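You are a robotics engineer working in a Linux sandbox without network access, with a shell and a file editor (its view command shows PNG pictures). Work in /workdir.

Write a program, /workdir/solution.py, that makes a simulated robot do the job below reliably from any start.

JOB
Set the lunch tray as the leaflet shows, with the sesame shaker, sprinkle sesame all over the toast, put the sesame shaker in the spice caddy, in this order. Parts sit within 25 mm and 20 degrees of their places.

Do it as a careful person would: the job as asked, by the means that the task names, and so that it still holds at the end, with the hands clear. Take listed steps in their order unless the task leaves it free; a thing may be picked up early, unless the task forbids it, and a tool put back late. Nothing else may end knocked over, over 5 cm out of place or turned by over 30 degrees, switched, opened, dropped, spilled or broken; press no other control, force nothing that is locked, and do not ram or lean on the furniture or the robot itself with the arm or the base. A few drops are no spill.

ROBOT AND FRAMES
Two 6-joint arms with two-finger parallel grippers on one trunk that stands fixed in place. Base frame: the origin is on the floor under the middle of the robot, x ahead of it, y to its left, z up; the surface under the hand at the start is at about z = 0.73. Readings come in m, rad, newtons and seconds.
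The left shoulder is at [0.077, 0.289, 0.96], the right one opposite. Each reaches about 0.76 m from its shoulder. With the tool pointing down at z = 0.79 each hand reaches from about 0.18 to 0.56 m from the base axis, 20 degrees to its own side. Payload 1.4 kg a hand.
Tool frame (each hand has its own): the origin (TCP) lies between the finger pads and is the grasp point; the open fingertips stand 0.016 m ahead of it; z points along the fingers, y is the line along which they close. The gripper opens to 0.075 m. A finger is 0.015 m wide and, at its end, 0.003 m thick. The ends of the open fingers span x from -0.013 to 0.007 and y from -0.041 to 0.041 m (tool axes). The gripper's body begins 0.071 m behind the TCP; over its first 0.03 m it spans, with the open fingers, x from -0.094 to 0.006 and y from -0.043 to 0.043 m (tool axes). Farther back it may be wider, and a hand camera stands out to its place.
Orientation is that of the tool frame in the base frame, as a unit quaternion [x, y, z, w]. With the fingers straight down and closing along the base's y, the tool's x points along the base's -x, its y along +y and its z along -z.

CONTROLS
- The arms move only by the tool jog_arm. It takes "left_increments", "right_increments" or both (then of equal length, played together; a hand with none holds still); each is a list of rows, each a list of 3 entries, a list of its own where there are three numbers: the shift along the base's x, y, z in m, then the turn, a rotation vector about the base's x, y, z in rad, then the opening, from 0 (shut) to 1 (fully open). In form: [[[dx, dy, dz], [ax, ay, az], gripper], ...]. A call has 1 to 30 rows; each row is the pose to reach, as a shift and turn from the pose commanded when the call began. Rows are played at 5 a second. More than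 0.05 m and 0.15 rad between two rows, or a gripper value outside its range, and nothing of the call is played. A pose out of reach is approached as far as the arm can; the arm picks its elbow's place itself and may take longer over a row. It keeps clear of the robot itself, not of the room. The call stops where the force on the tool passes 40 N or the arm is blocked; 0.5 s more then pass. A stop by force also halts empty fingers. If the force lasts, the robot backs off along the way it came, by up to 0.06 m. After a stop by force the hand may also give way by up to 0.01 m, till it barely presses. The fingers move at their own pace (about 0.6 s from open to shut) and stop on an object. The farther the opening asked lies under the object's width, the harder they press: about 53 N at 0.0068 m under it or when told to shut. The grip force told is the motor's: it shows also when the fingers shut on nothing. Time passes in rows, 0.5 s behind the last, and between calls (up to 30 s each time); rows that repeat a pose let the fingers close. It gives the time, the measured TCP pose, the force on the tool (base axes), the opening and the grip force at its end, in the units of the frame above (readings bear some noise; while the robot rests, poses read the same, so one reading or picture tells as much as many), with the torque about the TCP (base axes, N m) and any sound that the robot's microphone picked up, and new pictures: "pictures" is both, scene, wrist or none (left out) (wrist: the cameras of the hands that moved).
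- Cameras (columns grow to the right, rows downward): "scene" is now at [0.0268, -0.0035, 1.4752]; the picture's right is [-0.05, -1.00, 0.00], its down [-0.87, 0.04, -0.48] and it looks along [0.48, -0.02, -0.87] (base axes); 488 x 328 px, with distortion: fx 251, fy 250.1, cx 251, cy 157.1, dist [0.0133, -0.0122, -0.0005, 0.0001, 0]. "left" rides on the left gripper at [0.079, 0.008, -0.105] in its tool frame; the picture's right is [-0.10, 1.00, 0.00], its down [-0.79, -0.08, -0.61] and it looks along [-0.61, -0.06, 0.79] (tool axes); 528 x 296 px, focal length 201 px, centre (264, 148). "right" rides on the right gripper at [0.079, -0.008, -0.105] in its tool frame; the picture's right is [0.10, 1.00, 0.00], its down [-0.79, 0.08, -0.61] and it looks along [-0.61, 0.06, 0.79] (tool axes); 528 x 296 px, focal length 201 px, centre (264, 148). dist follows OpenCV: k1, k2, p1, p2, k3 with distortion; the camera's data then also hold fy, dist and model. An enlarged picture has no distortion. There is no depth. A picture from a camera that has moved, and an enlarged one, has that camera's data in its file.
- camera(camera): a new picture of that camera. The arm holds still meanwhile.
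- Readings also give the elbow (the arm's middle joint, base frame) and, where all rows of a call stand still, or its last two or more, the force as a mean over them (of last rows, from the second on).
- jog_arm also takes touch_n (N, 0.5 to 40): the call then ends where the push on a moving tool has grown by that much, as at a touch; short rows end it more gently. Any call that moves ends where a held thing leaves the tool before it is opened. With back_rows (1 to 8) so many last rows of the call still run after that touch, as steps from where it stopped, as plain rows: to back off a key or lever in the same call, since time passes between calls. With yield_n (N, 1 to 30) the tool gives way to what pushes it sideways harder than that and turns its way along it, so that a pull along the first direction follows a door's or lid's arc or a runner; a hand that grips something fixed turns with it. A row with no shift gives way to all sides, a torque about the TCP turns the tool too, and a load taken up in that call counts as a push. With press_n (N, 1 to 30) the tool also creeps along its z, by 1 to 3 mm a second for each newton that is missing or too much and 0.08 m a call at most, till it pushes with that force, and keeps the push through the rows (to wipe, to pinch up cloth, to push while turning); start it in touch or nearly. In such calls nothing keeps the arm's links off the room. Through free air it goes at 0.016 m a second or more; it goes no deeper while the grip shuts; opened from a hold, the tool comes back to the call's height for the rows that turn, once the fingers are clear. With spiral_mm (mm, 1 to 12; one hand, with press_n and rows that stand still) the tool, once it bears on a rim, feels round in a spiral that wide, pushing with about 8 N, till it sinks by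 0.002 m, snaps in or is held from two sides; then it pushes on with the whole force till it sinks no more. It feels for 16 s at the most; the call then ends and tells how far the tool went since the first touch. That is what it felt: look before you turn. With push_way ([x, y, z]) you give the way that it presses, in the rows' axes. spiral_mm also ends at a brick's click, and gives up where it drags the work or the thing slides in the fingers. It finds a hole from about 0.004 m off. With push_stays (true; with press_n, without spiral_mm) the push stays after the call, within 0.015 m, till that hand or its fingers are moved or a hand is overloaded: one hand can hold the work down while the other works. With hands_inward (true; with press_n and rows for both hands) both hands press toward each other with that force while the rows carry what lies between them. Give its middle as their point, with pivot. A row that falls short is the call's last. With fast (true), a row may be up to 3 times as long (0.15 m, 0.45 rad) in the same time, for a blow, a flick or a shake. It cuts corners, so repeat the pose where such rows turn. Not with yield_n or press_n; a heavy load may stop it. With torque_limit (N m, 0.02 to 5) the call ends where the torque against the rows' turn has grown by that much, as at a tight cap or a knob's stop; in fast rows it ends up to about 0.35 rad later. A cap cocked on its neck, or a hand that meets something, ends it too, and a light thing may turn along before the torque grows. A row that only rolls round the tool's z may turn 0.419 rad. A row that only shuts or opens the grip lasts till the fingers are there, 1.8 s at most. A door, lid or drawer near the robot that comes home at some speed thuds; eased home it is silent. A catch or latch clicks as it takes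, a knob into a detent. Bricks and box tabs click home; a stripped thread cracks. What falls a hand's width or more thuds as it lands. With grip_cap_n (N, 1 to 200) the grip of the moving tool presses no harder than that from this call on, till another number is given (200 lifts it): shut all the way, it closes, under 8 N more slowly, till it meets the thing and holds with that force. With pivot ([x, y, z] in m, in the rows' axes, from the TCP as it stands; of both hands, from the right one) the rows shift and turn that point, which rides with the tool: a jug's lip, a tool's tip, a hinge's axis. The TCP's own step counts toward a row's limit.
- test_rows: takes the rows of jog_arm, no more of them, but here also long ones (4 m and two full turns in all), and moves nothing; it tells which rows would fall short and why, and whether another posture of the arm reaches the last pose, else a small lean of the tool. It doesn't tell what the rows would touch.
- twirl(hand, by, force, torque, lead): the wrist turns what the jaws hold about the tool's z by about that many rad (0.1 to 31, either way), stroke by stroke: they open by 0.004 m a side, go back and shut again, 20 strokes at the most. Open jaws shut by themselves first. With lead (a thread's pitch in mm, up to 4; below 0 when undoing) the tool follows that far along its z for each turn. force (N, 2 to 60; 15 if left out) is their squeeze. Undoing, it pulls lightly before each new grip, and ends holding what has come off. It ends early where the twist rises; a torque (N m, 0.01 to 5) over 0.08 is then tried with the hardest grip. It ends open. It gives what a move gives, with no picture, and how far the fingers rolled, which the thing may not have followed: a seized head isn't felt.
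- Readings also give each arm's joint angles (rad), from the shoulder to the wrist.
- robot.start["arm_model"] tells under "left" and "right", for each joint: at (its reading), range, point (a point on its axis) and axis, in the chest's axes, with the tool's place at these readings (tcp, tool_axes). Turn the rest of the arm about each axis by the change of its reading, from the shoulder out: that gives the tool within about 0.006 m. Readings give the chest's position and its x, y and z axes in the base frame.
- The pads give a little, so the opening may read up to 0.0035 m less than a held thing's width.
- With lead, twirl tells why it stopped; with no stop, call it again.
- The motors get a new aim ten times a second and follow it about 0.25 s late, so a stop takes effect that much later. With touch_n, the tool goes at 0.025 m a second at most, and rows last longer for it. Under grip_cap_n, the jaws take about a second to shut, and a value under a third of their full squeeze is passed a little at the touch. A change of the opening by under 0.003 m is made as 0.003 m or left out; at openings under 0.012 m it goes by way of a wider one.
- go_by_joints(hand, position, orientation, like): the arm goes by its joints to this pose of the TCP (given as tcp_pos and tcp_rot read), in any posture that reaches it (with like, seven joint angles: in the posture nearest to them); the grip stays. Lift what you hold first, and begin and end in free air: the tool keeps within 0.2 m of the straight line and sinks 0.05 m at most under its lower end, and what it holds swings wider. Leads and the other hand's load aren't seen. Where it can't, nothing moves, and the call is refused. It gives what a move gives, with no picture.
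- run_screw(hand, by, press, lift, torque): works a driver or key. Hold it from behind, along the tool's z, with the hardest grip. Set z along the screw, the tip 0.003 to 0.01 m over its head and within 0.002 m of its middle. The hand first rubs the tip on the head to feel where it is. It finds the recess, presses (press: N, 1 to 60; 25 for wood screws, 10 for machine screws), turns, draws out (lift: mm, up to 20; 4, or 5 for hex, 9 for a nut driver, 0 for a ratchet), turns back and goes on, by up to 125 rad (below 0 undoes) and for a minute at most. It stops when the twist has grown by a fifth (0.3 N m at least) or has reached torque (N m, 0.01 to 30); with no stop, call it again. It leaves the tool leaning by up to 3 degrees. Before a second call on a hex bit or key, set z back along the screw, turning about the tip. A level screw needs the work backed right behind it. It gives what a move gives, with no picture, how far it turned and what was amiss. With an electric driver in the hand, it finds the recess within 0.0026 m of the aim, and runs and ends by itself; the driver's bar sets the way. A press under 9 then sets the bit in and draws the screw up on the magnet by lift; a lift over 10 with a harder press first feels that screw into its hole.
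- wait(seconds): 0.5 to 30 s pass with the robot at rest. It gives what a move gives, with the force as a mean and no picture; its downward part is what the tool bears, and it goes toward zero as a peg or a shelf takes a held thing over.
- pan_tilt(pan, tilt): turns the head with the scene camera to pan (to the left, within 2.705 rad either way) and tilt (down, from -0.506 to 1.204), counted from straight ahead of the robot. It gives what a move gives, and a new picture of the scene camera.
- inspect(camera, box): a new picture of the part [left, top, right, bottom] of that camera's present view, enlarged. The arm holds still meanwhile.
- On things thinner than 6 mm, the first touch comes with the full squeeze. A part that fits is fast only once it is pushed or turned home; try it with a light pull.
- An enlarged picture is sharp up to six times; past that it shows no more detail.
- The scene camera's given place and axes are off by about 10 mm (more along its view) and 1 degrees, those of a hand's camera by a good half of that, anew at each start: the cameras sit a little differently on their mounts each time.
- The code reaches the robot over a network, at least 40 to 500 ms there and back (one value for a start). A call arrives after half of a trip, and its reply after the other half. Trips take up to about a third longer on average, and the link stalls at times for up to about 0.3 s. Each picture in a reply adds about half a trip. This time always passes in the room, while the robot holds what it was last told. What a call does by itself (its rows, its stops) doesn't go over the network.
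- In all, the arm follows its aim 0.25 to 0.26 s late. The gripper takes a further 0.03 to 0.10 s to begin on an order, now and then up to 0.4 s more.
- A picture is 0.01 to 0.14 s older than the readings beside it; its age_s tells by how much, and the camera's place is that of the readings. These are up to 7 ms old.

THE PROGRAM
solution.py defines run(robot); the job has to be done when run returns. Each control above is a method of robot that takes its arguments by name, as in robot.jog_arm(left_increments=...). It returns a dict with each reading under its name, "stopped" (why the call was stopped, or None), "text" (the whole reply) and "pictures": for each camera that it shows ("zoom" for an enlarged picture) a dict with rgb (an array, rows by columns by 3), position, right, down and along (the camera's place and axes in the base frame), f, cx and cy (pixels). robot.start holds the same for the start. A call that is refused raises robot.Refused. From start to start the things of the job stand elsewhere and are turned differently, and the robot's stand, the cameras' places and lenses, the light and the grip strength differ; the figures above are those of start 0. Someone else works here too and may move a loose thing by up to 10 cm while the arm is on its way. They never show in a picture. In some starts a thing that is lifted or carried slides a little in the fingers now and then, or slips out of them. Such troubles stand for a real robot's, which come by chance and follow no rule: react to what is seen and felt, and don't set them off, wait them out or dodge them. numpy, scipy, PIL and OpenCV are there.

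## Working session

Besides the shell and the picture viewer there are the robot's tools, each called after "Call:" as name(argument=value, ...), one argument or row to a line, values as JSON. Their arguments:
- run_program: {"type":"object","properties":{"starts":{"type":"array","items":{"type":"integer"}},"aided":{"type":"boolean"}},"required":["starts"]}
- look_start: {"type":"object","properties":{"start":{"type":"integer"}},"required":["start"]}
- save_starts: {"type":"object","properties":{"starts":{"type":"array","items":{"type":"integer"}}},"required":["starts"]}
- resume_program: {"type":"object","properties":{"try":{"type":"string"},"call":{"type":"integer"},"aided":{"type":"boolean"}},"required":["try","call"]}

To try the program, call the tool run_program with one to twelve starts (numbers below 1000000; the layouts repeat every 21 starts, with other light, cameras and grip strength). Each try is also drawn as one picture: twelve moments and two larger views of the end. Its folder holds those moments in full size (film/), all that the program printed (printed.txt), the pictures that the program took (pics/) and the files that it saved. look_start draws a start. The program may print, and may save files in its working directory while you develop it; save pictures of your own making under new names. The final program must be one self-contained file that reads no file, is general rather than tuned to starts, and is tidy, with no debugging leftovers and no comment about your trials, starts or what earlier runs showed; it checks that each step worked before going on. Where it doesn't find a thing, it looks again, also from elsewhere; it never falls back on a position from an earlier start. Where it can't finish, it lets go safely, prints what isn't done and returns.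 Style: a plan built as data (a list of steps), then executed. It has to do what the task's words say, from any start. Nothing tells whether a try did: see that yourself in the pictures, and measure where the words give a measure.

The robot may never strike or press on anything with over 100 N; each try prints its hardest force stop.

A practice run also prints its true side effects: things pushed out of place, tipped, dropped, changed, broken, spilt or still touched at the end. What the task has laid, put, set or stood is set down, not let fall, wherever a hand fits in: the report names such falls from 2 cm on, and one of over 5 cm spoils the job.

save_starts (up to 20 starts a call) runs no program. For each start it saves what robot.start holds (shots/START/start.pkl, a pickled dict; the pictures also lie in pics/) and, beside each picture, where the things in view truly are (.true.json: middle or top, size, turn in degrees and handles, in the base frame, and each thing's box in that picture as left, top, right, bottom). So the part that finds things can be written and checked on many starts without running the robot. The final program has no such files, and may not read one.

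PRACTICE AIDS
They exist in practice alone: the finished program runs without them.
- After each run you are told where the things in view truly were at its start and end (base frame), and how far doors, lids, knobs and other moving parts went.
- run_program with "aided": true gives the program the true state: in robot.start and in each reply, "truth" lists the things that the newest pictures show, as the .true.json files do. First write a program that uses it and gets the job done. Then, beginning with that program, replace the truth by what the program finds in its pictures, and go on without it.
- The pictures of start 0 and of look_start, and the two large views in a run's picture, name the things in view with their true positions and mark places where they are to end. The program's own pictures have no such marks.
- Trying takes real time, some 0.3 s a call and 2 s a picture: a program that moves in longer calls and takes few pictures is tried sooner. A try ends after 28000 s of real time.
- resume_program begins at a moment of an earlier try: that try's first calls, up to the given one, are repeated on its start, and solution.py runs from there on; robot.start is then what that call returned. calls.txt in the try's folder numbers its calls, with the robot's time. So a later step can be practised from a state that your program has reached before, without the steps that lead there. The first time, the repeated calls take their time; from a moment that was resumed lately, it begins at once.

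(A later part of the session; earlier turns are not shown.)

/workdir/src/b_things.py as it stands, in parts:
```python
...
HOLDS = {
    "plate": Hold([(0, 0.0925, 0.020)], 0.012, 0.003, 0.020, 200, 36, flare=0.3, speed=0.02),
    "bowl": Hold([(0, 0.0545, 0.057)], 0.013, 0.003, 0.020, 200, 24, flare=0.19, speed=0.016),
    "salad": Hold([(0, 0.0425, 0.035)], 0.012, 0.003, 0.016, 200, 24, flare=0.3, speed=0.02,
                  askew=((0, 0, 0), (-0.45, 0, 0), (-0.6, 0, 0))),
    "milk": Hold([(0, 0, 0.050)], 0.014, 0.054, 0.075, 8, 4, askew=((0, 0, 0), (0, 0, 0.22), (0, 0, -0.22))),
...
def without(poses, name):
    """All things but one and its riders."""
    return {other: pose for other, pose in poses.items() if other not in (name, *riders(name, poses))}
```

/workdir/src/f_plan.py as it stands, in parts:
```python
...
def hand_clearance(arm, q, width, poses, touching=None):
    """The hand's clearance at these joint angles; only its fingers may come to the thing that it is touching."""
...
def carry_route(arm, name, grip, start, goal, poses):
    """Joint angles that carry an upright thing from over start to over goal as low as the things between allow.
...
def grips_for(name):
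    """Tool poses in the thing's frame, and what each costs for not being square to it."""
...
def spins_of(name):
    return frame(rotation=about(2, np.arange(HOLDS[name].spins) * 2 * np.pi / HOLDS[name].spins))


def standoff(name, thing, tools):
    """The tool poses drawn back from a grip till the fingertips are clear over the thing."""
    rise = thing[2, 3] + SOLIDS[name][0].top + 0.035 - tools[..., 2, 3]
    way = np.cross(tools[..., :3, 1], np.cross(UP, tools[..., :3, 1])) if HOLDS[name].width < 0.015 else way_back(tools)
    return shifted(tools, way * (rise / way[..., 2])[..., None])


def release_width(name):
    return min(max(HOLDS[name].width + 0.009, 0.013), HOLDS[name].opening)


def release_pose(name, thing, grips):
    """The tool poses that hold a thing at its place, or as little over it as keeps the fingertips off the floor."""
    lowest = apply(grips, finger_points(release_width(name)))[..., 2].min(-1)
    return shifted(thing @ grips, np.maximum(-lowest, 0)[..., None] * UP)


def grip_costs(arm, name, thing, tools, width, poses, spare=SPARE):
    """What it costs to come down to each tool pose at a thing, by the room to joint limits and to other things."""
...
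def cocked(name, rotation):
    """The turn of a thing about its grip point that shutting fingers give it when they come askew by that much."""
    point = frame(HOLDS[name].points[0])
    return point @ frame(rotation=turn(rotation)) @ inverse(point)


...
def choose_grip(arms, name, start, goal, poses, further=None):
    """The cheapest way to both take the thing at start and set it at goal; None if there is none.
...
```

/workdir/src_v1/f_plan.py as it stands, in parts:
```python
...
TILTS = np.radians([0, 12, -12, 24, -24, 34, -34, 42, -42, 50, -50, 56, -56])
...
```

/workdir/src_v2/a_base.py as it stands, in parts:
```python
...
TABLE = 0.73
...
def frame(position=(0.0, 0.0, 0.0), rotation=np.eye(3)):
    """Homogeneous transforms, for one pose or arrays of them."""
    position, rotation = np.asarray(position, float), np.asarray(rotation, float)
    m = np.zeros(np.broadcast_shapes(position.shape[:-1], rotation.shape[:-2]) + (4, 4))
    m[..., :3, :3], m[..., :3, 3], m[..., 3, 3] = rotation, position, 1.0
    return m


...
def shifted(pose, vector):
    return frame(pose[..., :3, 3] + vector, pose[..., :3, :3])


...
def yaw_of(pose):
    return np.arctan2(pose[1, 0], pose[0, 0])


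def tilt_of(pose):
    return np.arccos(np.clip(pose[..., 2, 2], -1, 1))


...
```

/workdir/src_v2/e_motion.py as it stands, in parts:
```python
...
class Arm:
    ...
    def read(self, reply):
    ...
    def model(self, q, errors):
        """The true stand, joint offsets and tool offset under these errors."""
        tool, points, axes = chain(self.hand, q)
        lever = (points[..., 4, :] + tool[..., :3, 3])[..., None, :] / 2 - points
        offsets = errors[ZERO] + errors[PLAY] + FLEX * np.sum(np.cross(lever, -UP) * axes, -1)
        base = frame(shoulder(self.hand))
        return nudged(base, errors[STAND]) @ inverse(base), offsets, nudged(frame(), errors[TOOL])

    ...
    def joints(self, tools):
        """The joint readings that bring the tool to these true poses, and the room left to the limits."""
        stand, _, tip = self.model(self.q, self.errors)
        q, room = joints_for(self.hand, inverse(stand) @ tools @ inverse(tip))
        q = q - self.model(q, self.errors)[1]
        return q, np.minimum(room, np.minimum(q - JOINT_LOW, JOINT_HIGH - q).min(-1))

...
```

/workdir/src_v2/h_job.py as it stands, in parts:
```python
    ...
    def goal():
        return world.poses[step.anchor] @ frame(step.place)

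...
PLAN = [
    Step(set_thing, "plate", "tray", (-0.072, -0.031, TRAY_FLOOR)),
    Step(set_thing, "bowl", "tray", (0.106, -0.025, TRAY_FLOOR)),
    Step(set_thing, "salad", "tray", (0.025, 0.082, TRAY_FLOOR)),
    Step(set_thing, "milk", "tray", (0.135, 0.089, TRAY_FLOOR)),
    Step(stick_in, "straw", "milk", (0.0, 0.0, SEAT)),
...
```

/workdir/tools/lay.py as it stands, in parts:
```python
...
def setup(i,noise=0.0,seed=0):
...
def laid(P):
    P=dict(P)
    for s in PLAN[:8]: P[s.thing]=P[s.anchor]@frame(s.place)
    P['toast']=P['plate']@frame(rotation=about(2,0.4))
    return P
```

```bash
cd /workdir; cat > /tmp/g5.py <<'E'
exec(open('/workdir/tools/lay.py').read())
P,arms=setup(5); P=laid(P); n='spoon'; goal=P[n]; o=without(P,n); print(goal[:3,3])
grips,costs=grips_for(n); tools=release_pose(n,goal,grips)
par=list(product(HOLDS[n].points,HOLDS[n].leans,TILTS,(0,1)))
for arm in arms:
    q,room=arm.joints(tools); q2,room2=arm.joints(standoff(n,goal,tools)); room=np.minimum(room,room2)
    fr={k:np.minimum(*[hand_clearance(arm,x,0.021,pp,n) for x in (q,q2)]) for k,pp in (('all',P),('robot',{'robot':P['robot']}),('rest',{a:b for a,b in P.items() if a!='robot'}))}
    sc=np.minimum(fr['all']*1000,room*100)
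    for k in np.argsort(-sc)[:6]: print(arm.hand,par[k][0][0],np.degrees(par[k][1:3]).round(),par[k][3],'room %.2f'%room[k],{a:round(b[k]*1000,1) for a,b in fr.items()},q[k].round(2))
P,arms=setup(6); n='salad'; arm=arms[1]
for s in PLAN[:2]: P[s.thing]=P[s.anchor]@frame(s.place)
P['toast']=P['plate']
grips,costs=grips_for(n); spins=spins_of(n)
for a in (-0.3,-0.45,-0.6,-0.75,-0.9):
    tools=(P[n]@(spins@cocked(n,(a,0,0)))[:,None]@grips).reshape(-1,4,4)
    q,room=arm.joints(tools); q2,room2=arm.joints(standoff(n,P[n],tools)); 
    fr={k:np.minimum(*[hand_clearance(arm,x,0.016,pp,n) for x in (q,q2)]) for k,pp in [('all',P)]+[(m,{m:P[m]}) for m in ('straw','leaflet','spoon','milk')]}
    sc=np.minimum(fr['all']*1000,np.minimum(room,room2)*100)
    for k in np.argsort(-sc)[:3]: print(a,'spin',k//len(grips),'tilt',np.degrees(TILTS[k%len(grips)//2]).round(),'room %.2f %.2f'%(room[k],room2[k]),{a:round(b[k]*1000,1) for a,b in fr.items()},q[k].round(2))
E
python /tmp/g5.py | sed 's/np.float64//g'
```

```text
[ 0.184 -0.044  0.734]
left -0.06 [-21. -33.] 0 room 0.66 {'all': (3.6), 'robot': (4.4), 'rest': (3.6)} [ 0.87  0.46  2.39 -0.01  0.95 -0.48]
left -0.06 [-21. -24.] 0 room 0.81 {'all': (2.6), 'robot': (6.7), 'rest': (2.6)} [ 0.93  0.51  2.24  0.23  1.04 -0.51]
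left -0.06 [-28. -33.] 0 room 0.75 {'all': (2.4), 'robot': (8.6), 'rest': (2.4)} [ 0.82  0.53  2.31  0.11  0.85 -0.51]
left -0.06 [-34. -33.] 0 room 0.72 {'all': (-0.2), 'robot': (9.0), 'rest': (-0.2)} [ 0.78  0.6   2.21  0.24  0.76 -0.55]
left -0.06 [-28. -24.] 0 room 0.90 {'all': (-0.5), 'robot': (8.6), 'rest': (-0.5)} [ 0.88  0.58  2.15  0.35  0.94 -0.55]
left -0.06 [-34. -24.] 0 room 0.81 {'all': (-2.8), 'robot': (9.0), 'rest': (-2.8)} [ 0.83  0.66  2.06  0.48  0.85 -0.61]
right -0.06 [-21.  12.] 1 room 0.87 {'all': (4.5), 'robot': (8.6), 'rest': (4.5)} [ 1.04  0.69  1.87  0.58  1.15 -0.51]
right -0.06 [-28.  12.] 1 room 0.75 {'all': (2.5), 'robot': (8.8), 'rest': (2.5)} [ 1.    0.76  1.78  0.69  1.05 -0.56]
right -0.06 [-21.   0.] 1 room 0.59 {'all': (2.5), 'robot': (7.2), 'rest': (2.5)} [ 1.1   0.84  1.62  0.86  1.25 -0.52]
right -0.06 [-28.   0.] 1 room 0.47 {'all': (1.1), 'robot': (8.6), 'rest': (1.1)} [ 1.06  0.91  1.52  0.97  1.16 -0.59]
right -0.06 [-34.   0.] 1 room 0.34 {'all': (0.8), 'robot': (9.0), 'rest': (0.8)} [ 1.02  0.99  1.42  1.09  1.07 -0.66]
right -0.06 [-41.   0.] 1 room 0.18 {'all': (0.5), 'robot': (9.6), 'rest': (0.5)} [ 0.99  1.09  1.29  1.23  0.99 -0.74]
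-0.3 spin 5 tilt -47.0 room -0.02 0.26 {'all': (-1.7), 'straw': (-1.7), 'leaflet': (20.6), 'spoon': (3.2), 'milk': (20.6)} [ 0.06  1.54  0.41  0.37  0.95 -1.25]
-0.3 spin 5 tilt -52.0 room -0.03 0.27 {'all': (2.5), 'straw': (2.5), 'leaflet': (11.9), 'spoon': (10.3), 'milk': (11.9)} [ 0.03  1.57  0.38  0.34  0.85 -1.25]
-0.3 spin 5 tilt -41.0 room -0.04 0.23 {'all': (0.7), 'straw': (0.7), 'leaflet': (13.4), 'spoon': (16.5), 'milk': (21.0)} [ 0.09  1.55  0.35  0.44  1.08 -1.25]
-0.45 spin 5 tilt -33.0 room 0.06 0.27 {'all': (-2.8), 'straw': (4.4), 'leaflet': (6.7), 'spoon': (-2.8), 'milk': (10.1)} [0.   1.51 0.61 0.16 1.18 1.78]
-0.45 spin 9 tilt 33.0 room 0.11 0.39 {'all': (-3.2), 'straw': (-3.2), 'leaflet': (3.0), 'spoon': (18.7), 'milk': (21.9)} [0.06 1.4  0.7  0.11 1.6  1.07]
-0.45 spin 9 tilt 12.0 room -0.02 -0.05 {'all': (-6.6), 'straw': (-6.6), 'leaflet': (23.6), 'spoon': (13.9), 'milk': (23.6)} [ 0.09  1.41  0.68  0.31  1.3  -2.08]
-0.6 spin 8 tilt -12.0 room 0.08 0.09 {'all': (1.2), 'straw': (1.2), 'leaflet': (24.0), 'spoon': (19.5), 'milk': (24.0)} [ 0.03  1.44  0.65  0.29  0.99 -1.93]
-0.6 spin 9 tilt 12.0 room 0.04 0.00 {'all': (-1.6), 'straw': (-1.6), 'leaflet': (24.0), 'spoon': (9.0), 'milk': (24.0)} [ 0.07  1.34  0.92 -0.    1.22 -2.02]
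-0.6 spin 6 tilt -24.0 room 0.03 0.50 {'all': (-3.6), 'straw': (-3.6), 'leaflet': (17.9), 'spoon': (2.2), 'milk': (18.3)} [-0.02  1.54  0.57  0.13  1.13  1.56]
-0.75 spin 8 tilt -12.0 room 0.18 0.14 {'all': (3.8), 'straw': (3.8), 'leaflet': (24.7), 'spoon': (13.1), 'milk': (24.7)} [ 0.01  1.37  0.91 -0.08  0.93 -1.88]
-0.75 spin 7 tilt -33.0 room 0.18 0.26 {'all': (2.1), 'straw': (2.1), 'leaflet': (23.6), 'spoon': (7.0), 'milk': (16.1)} [-0.01  1.44  0.8  -0.03  0.76 -1.77]
-0.75 spin 8 tilt 12.0 room 0.28 0.78 {'all': (0.7), 'straw': (0.7), 'leaflet': (18.2), 'spoon': (11.4), 'milk': (12.0)} [ 0.    1.39  0.91 -0.22  1.32  1.31]
-0.9 spin 7 tilt 0.0 room 0.44 0.60 {'all': (-0.8), 'straw': (9.8), 'leaflet': (11.6), 'spoon': (-0.8), 'milk': (-0.1)} [ 0.01  1.39  1.07 -0.53  1.34  1.48]
-0.9 spin 8 tilt 12.0 room 0.37 0.72 {'all': (-1.3), 'straw': (5.0), 'leaflet': (18.9), 'spoon': (-1.1), 'milk': (-1.3)} [-0.01  1.42  1.   -0.49  1.28  1.38]
-0.9 spin 9 tilt 0.0 room 0.13 0.03 {'all': (-2.9), 'straw': (18.1), 'leaflet': (19.2), 'spoon': (-0.8), 'milk': (19.2)} [-0.02  1.43  0.93 -0.3   0.83 -1.93]
```

```bash
cd /workdir; cat > /tmp/g5.py <<'E'
exec(open('/workdir/tools/lay.py').read())
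P,arms=setup(5); st=P['spoon']; P=laid(P); n='spoon'; goal=P[n]; o=without(P,n); P[n]=st
grips,costs=grips_for(n); par=list(product(HOLDS[n].points,HOLDS[n].leans,TILTS,(0,1)))
print(st[:3,3],np.degrees(yaw_of(st)))
for arm in arms:
    take=grip_costs(arm,n,st,st@grips,0.026,o); leave=grip_costs(arm,n,goal,release_pose(n,goal,grips),release_width(n),o)
    for k in np.flatnonzero(np.isfinite(leave)):
        w=carry_route(arm,n,grips[k],st,goal,o)
        q,room=arm.joints(st@grips[k]); 
        print(arm.hand,par[k][0][0],np.degrees(par[k][1:3]).round(),par[k][3],'leave %.1f take %.1f'%(leave[k],take[k]),'room %.2f free %.4f'%(room,hand_clearance(arm,q[None],0.026,P,n)[0]),w and (w[0],w[2]))
E
python /tmp/g5.py | sed 's/np.float64//g'
```

```text
[ 0.47  -0.318  0.742] -97.0
left -0.06 [-28. -33.] 0 leave 2.1 take inf room -2.44 free -0.0242 None
left -0.06 [-21. -24.] 0 leave 2.0 take inf room -2.55 free -0.0176 None
left -0.06 [-21. -33.] 0 leave 1.7 take inf room -2.10 free -0.0208 None
right -0.06 [-28.  12.] 1 leave 2.0 take inf room -0.21 free -0.0078 None
right -0.06 [-21.   0.] 1 leave 2.0 take inf room 0.09 free -0.0418 None
right -0.06 [-21.  12.] 1 leave 1.4 take inf room 0.17 free 0.0009 None
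```

```bash
cd /workdir; python - <<'E'
import cv2
im=cv2.imread('runs/040_start2/film.png'); print(im.shape); h=im.shape[0]; cv2.imwrite('/tmp/a.png',im[int(h*0.55):])
E
cat > /tmp/tx.py <<'E'
exec(open('/workdir/tools/lay.py').read())
print(' '.join('%d:(%d,%d,%d)'%(i,*(setup(i)[0]['tray'][:2,3]*1000),np.degrees(yaw_of(setup(i)[0]['tray']))) for i in range(20)))
E
python /tmp/tx.py
```

```text
(1000, 1280, 3)
0:(417,-1,-80) 1:(356,16,-89) 2:(376,-103,-92) 3:(423,75,175) 4:(389,-55,-88) 5:(289,44,-89) 6:(475,45,-90) 7:(376,3,-88) 8:(376,-29,-90) 9:(355,-95,-91) 10:(421,58,-90) 11:(414,49,178) 12:(479,-1,-90) 13:(414,-6,-83) 14:(428,-21,177) 15:(422,-61,-87) 16:(467,-63,-91) 17:(437,-2,-93) 18:(440,80,-91) 19:(343,-16,-93)
```

View /tmp/a.png

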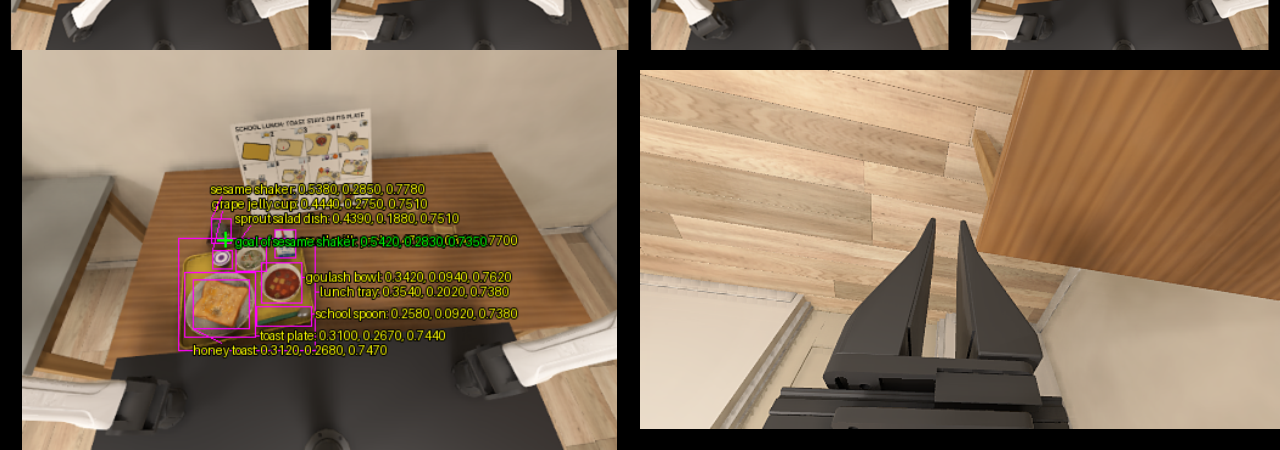

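```bash
cd /workdir; cat > /tmp/g5.py <<'E'
exec(open('/workdir/tools/lay.py').read())
n='spoon'
for tray,dsp,dbo in ((0,0.006,0.005),(0,0.010,0.010),(0.01,0,0),(0.02,0,0),(0.03,0,0),(0.04,0,0)):
  s=''
  for seed in range(4):
    P,arms=setup(5,1.0*(seed>0),seed); st=P['spoon']; P['tray']=shifted(P['tray'],[tray,0,0]); P=laid(P)
    P['robot']=arms[1].model(arms[1].q,arms[1].errors)[0]@frame([0,0,TABLE])
    P['bowl']=shifted(P['bowl'],[dbo,0,0]); goal=shifted(P[n],[dsp,-dsp/2,0]); P[n]=st
    c=choose_grip(arms,n,st,goal,P)
    s+=' | '+('none' if c is None else '%s %.1f lean %.0f tilt %.0f at %.0f'%(c.arm.hand[0],c.cost,np.degrees(np.arcsin(c.grip[2,1])),180-np.degrees(tilt_of(c.grip)),c.grip[0,3]*1000))
  print(tray,dsp,dbo,s)
E
python /tmp/g5.py
```

```text
0 0.006 0.005  | none | r 3.9 lean 7 tilt 25 at -53 | none | none
0 0.01 0.01  | none | r 3.5 lean 7 tilt 25 at -53 | none | none
0.01 0 0  | none | r 3.9 lean 7 tilt 25 at -53 | none | none
0.02 0 0  | r 3.9 lean 7 tilt 25 at -53 | r 2.7 lean 0 tilt 24 at -53 | r 3.9 lean 7 tilt 25 at -53 | r 3.6 lean 7 tilt 14 at -56
0.03 0 0  | r 3.9 lean 7 tilt 25 at -53 | r 2.5 lean -7 tilt 25 at -11 | r 3.9 lean 7 tilt 25 at -53 | r 3.0 lean 0 tilt 24 at -53
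0.04 0 0  | r 2.7 lean 0 tilt 24 at -53 | r 1.5 lean -7 tilt 7 at -4 | r 2.7 lean 0 tilt 24 at -53 | r 2.7 lean 0 tilt 24 at -53
```

```bash
cd /workdir && wc -l src/* dev/*.py tools/*
```

```text
   130 src/a_base.py
   175 src/b_things.py
   267 src/c_vision.py
    89 src/d_arm.py
   159 src/e_motion.py
   364 src/f_plan.py
   206 src/g_world.py
   348 src/h_job.py
    39 dev/fric.py
    47 dev/kin0.py
   120 dev/log.py
    15 dev/t_fine.py
    16 dev/t_grip.py
    10 dev/t_move.py
    32 dev/t_pour.py
     4 dev/t_resume.py
    14 dev/t_shape.py
     1 dev/t_straw.py
     3 tools/build.sh
    23 tools/det.py
    33 tools/dv.py
    30 tools/lay.py
    15 tools/mos.py
    20 tools/plan.py
     4 tools/sub.py
     3 tools/sum.sh
  2167 total
```

```bash
cd /workdir && cat src/h_job.py
```

```text
# ---------------------------------------------------------------- handling things

def take(world, arm, name, grip):
    """Comes down on a thing, looking on the way, grips it and lifts it clear."""
    hold = HOLDS[name]

    def over():
        return standoff(name, world.poses[name], world.poses[name] @ grip)

    stops = route(arm, arm.joints(over())[0], world.poses, hold.opening)
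    arm.opening = hold.opening
    arm.follow(joint_line(*stops[:-1]))
    world.look(arm, name)
    arm.reach(over(), 0.03, 0.003)
    world.look(arm, name)
    arm.reach(over(), within=0.002)
    arm.reach(world.poses[name] @ grip)
    close_on(arm, name)
    arm.held, arm.grip = name, inverse(world.poses[name]) @ arm.tool
    world.taken.add(name)
    start = world.poses[name]
    rise = rise_needed(apply(start, thing_points(name))[None], without(world.poses, name))[0]
    hover(world, arm, lambda: shifted(start, max(rise, 0.012) * UP))


def close_on(arm, name):
    """Grips a thing. The fingers land up to a millimetre off their aim, so a frail one is felt for, ever narrower."""
    hold = HOLDS[name]
    for opening in hold.width + np.linspace(0.0006, -0.0004, 40) if hold.frail else [0.0]:
        if hold.frail:
            arm.fingers(opening + 0.0035)
        arm.fingers(opening, hold.force)
        if arm.feels(name, 0.6) and not (hold.frail and arm.width > hold.width - 0.00025):
            return
    arm.fingers(hold.opening)
    raise Trouble(f"the fingers didn't close on the {name}")


def hover(world, arm, goal, anchor=None):
    """Brings the held thing to a pose nearby, and corrects that till the camera sees it there and level."""
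    points = thing_points(arm.held)
    for _ in range(4):
        arm.reach(goal() @ arm.grip, 0.008, 0.002)
        world.look(arm, anchor)
        if abs(apply(world.poses[arm.held], points) - apply(goal(), points)).max() < 0.004:
            return


def carry(world, arm, goal):
    """Brings the held thing over a goal; returns the turn about its axis that suits there, or None if none does."""
    name, start = arm.held, upright(arm.tool @ inverse(arm.grip))
    others, spins = without(world.poses, name), spins_of(name)
    costs = grip_costs(arm, name, goal, release_pose(name, goal, spins @ arm.grip), release_width(name), others, 0.0)
    costs += [0.15 * abs(wrap(yaw_of(goal @ spin) - yaw_of(start))) for spin in spins]
    for k in np.argsort(costs)[:np.isfinite(costs).sum()]:
        if travel(world, arm, goal @ spins[k]):
            return spins[k]
    return None


def travel(world, arm, goal):
    """Carries the held thing upright to just over a pose, if there is a way."""
    start = shifted(upright(arm.tool @ inverse(arm.grip)), -0.012 * UP)
    way = carry_route(arm, arm.held, arm.grip, start, goal, without(world.poses, arm.held))
    if way:
        arm.follow(joint_line(arm.q, way[1][0]), 0.01)
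        arm.follow(way[1], HOLDS[arm.held].speed)
        world.put(arm.held, arm.tool @ inverse(arm.grip))
    return bool(way)


def set_down(world, arm, goal, anchor=None):
    """Lowers the held thing from over its goal, looking on the way, and lets it go."""
    name = arm.held
    world.look(arm, anchor)
    height = world.poses[name][2, 3] - goal()[2, 3]
    for stop in (height, 0.02) if height > 0.04 else (height,):
        hover(world, arm, lambda: shifted(goal(), max(stop, 0.012) * UP), anchor)
    tool = release_pose(name, goal(), arm.grip)
    arm.reach(shifted(tool, 0.004 * UP), 0.008)
    arm.follow(joint_line(arm.q, arm.joints(shifted(tool, -0.0015 * UP))[0]), 0.004)
    let_go(world, arm, goal())


def let_go(world, arm, pose):
    name, arm.held = arm.held, None
    arm.fingers(max(arm.width + 0.011, 0.013))
    world.put(name, pose)
    arm.follow(joint_line(arm.q, arm.joints(standoff(name, pose, arm.tool))[0]), 0.012)


def hold_aside(world, arm):
    """Brings the held thing over a free spot on the arm's own side, and returns its pose on that spot."""
    spots = free_spots(arm.held, world.poses)
    spots = spots[np.argsort(np.linalg.norm(spots[:, :2] - [0.3, 0.45 * SIDE[arm.hand]], axis=1))]
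    for spot, turned in product(spread_out(spots, 40), (0.0, -0.6, 0.6)):
        pose = frame(spot, about(2, yaw_of(arm.tool @ inverse(arm.grip)) + turned))
        spin = carry(world, arm, pose)
        if spin is not None:
            return pose @ spin
    raise Trouble(f"no free spot for the {arm.held}")


def set_aside(world, arm):
    pose = hold_aside(world, arm)
    set_down(world, arm, lambda: pose)


def fetch(world, name, goal, further=None):
    """The arm that holds a thing with a grip that suits its goal; a thing that has none is moved to where it has."""
    for _ in range(5):
        for arm in world.arms:
            if arm.held == name:
                return arm
        world.require(name)
        choice, relay = choose_grip(world.arms, name, world.poses[name], goal(), world.poses, further), None
        if choice is None and name != "straw":
            relay = choose_relay(world.arms, name, goal(), world.poses, further)
            choice = relay is not None and choose_grip(world.arms, name, world.poses[name], relay, world.poses)
        if not choice:
            break
        _, arm, grip = choice
        if not arm.calibrated:
            world.calibrate(arm)
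            world.park(arm)
            continue
        take(world, arm, name, grip)
        if relay is not None:
            spin = carry(world, arm, relay)
            if spin is None:
                raise Trouble(f"no way to carry the {name}")
            set_down(world, arm, lambda: relay @ spin)
            world.survey()
    raise Trouble(f"no grip for the {name}")


def bring(world, step, further=None):
    """Holds a step's thing over its place; returns the arm and that place's pose as a function."""
    def goal():
        return world.poses[step.anchor] @ frame(step.place)

    for _ in range(2):
        arm = fetch(world, step.thing, goal, further)
        spin = carry(world, arm, goal())
        if spin is not None:
            return arm, lambda: goal() @ spin
        if step.thing != "straw":
            set_aside(world, arm)
            world.survey()
    raise Trouble(f"no way to carry the {step.thing}")


def set_thing(world, step):
    arm, goal = bring(world, step)
    set_down(world, arm, goal, step.anchor)


# ---------------------------------------------------------------- the straw

PECK_DEPTH, PECK_GAIN, PECK_RISE, TEST_DEPTH = 0.004, 0.0006, 0.012, 0.012


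def straw_end(world, arm):
    """Where an enlarged picture shows the straw to end on the milk's top, from the hole: toward the camera, across.

    Also returns those two directions, and the line of sight scaled to sink by 1.
    """
    view = world.hand_view(arm, arm.box_round(apply(world.poses["milk"], [0, 0, MILK_TOP]), 130))
    spreads = {"milk": looseness(0.003, 0.003, 0.003, 0.02)}
    poses, seen, _ = fit(view, {"milk": world.poses["milk"]}, spreads, reaches=(24, 16, 10, 6, 4, 3))
    hole = apply(poses["milk"], [0, 0, MILK_TOP])
    sight = hole - view.pose[:3, 3]
    toward = unit(-sight * [1, 1, 0])
    axes = np.array([toward, np.cross(UP, toward)])
    straw = cv2.morphologyEx(np.uint8(view.layer("rosy") > 0.5), cv2.MORPH_OPEN, np.ones((5, 5)))
    points = (view.on_level(np.argwhere(straw)[:, ::-1], hole[2]) - hole) @ axes.T
    points = points[np.linalg.norm(points, axis=1) < 0.024]
    if seen["milk"][0] < 0.3 or not len(points):
        raise Trouble("the straw and its hole aren't both seen")
    farthest = points[:, 0].max()
    return np.array([farthest, points[points[:, 0] > farthest - 0.004, 1].mean()]), axes, sight / -sight[2]


def enter_hole(world, arm):
    """Pecks at the milk's top, aiming anew from where the tip came down, till the straw is in the hole.

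    A tip that only seems to be in slides up in the fingers when it is pushed, and then leaves the hole with the
    hand's first step back. Returns how far the straw has slid in such tests.
    """
    tip = (arm.tool @ inverse(arm.grip))[:3, 3]
    end, axes, sight = straw_end(world, arm)
    shift = ([STRAW_RADIUS, 0] - end) @ axes + sight * (tip[2] - world.poses["milk"][2, 3] - MILK_TOP) - PECK_DEPTH * UP
    slid = 0.0
    while slid < 0.045:
        arm.creep(tip, (shift[2] + PECK_RISE) * UP, shift + PECK_RISE * UP, shift)
        end, axes, _ = straw_end(world, arm)
        shift, slid = 0.7 * ([STRAW_RADIUS, 0] - end) @ axes - PECK_GAIN * UP, slid + PECK_GAIN
        if np.all(abs(end - [0.0031, 0]) < [0.001, 0.0013]):
            back = 0.008 * UP + 0.005 * np.sign(end[1]) * axes[1]
            arm.creep(tip, -TEST_DEPTH * UP)
            arm.creep(tip, back[2] * UP, back)
            if np.all(abs(straw_end(world, arm)[0] - [0.0025, 0]) < 0.0022):
                return slid
            shift, slid = shift - back, slid + TEST_DEPTH
    raise Trouble("the straw doesn't find the hole")


def stick_in(world, step):
    """Brings the straw over its hole and into it, and slides it to the bottom."""
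    arm, goal = bring(world, step, sight_cost)
    if world.look(arm, step.anchor)["straw"][0] < 0.3:
        arm.held = None
        raise Trouble("the straw isn't in the fingers")
    hover(world, arm, lambda: shifted(goal(), (MILK_TOP - SEAT + 0.012) * UP), step.anchor)
    slid = enter_hole(world, arm)
    tool = goal() @ arm.grip
    room = apply(tool, finger_points(arm.width))[:, 2].min() - (world.poses["milk"][2, 3] + MILK_TOP + 0.008)
    arm.follow(joint_line(arm.q, arm.joints(shifted(tool, -min(slid, room) * UP))[0]), 0.006)
    let_go(world, arm, goal())


# ---------------------------------------------------------------- the sesame

SHAKE = 0.045
ENOUGH_SEEDS = 16


def dose(world, arm, way, spot, tip, shakes):
    """Tips the shaker that far over one of the toast's spots, shakes it and sets it upright again."""
    def shakers():
        return cleared(arm, arm.grip, tipped(world.poses["toast"], TOAST_SPOTS[[spot, spot]], [tip - 0.15, tip], *way),
                       world.poses)

    if not travel(world, arm, shifted(shakers()[0], -0.012 * UP)):
        raise Trouble("no way to carry the shaker to the toast")
    world.look(arm, "plate")
    poses = shakers()
    path = arm.joints(poses @ arm.grip)[0]
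    back = arm.joints(shifted(poses[-1], -SHAKE * poses[-1, :3, 2]) @ arm.grip)[0]
    arm.follow(path[:-1], 0.03)
    try:
        arm.follow(path[-1:], 0.01)
        arm.play([back, path[-1]] * shakes, fast=True)
    finally:
        if arm.held:
            arm.follow(path[-2::-1], 0.03)


def sprinkle(world, step):
    """Gives the toast's barest spot a dose at a time, and tips the shaker farther while too little comes out."""
    arm = fetch(world, step.thing, lambda: world.poses[step.thing] if "caddy" in world.missing else
                world.poses["caddy"] @ frame([0, 0, CADDY_FLOOR]), lambda arm, grip: choose_pour(arm, grip, world.poses)[0])
    cost, way = choose_pour(arm, arm.grip, world.poses)
    if not np.isfinite(cost):
        set_aside(world, arm)
        raise Trouble("the shaker can't be tipped over the toast with this grip")
    hold_aside(world, arm)
    tip, counts, idle = LEAST_TIP, world.seed_counts(), 0
    while counts.min() < ENOUGH_SEEDS and idle < 4:
        dose(world, arm, way, np.argmin(counts + [8, 0, 0, 0, 0, 4, 4, 4, 4]), tip, 1 + idle)
        hold_aside(world, arm)
        before, counts = counts, world.seed_counts()
        gain = np.sum(counts - before)
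        idle += tip == MOST_TIP and gain < 10
        tip = min(tip + np.radians(np.interp(gain, [5, 35], [2.0, 0.0])), MOST_TIP)
    world.sprinkled = counts.min() >= ENOUGH_SEEDS / 3


# ---------------------------------------------------------------- the job

class Step(NamedTuple):
    """What is done with a thing, and its place in the frame of an anchor; the tray's x is the leaflet's right."""
    act: Callable
    thing: str
    anchor: str
    place: tuple = (0.0, 0.0, 0.0)


PLAN = [
    Step(set_thing, "plate", "tray", (-0.072, -0.031, TRAY_FLOOR)),
    Step(set_thing, "bowl", "tray", (0.106, -0.025, TRAY_FLOOR)),
    Step(set_thing, "salad", "tray", (0.025, 0.082, TRAY_FLOOR)),
    Step(set_thing, "milk", "tray", (0.135, 0.089, TRAY_FLOOR)),
    Step(stick_in, "straw", "milk", (0.0, 0.0, SEAT)),
    Step(set_thing, "mandarin", "tray", (-0.134, 0.097, TRAY_FLOOR)),
    Step(set_thing, "jelly", "tray", (-0.062, 0.099, TRAY_FLOOR)),
    Step(set_thing, "spoon", "tray", (0.086, -0.107, TRAY_FLOOR)),
    Step(sprinkle, "shaker", "toast"),
    Step(set_thing, "shaker", "caddy", (0.0, 0.0, CADDY_FLOOR)),
]
TRIES = 6


def is_done(world, step):
    """Whether the latest pictures show a step's result."""
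    if step.act is sprinkle:
        return world.sprinkled
    if world.missing & {step.thing, step.anchor} or any(arm.held == step.thing for arm in world.arms):
        return False
    off = inverse(world.poses[step.anchor] @ frame(step.place)) @ world.poses[step.thing]
    period = SHAPES[step.thing].period
    return np.linalg.norm(off[:2, 3]) < 0.016 and (not period or abs(wrap(yaw_of(off), period)) < np.radians(13))


def work(world, step):
    for arm in world.arms:
        if arm.held not in (None, step.thing):
            set_aside(world, arm)
    world.require(step.anchor)
    if not any(arm.held for arm in world.arms):
        world.require(step.thing)
    if not is_done(world, step):
        step.act(world, step)


def attempt(action, *arguments):
    """Runs an action and tells whether it went through."""
    try:
        action(*arguments)
    except Trouble as trouble:
        print(f"Trouble: {trouble}")
        return False
    return True


def run(robot):
    """Does the first step whose result isn't seen, and looks again, till all are done or out of tries."""
    world, tries = World(robot), dict.fromkeys(PLAN, TRIES)
    while True:
        attempt(world.survey)
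        left = [step for step in PLAN if not is_done(world, step)]
        step = next((step for step in left if tries[step]), None)
        if step is None:
            break
        tries[step] -= 1
        if not attempt(work, world, step):
            for arm in world.arms:
                if arm.held:
                    attempt(hold_aside, world, arm)
            if not any(arm.held for arm in world.arms):
                world.missing.add(step.thing)
    for arm in world.arms:
        if not arm.held or attempt(set_aside, world, arm):
            attempt(world.park, arm)
    for step in left:
        print(f"Not done: {step.act.__name__} {step.thing}, {step.anchor}")
```

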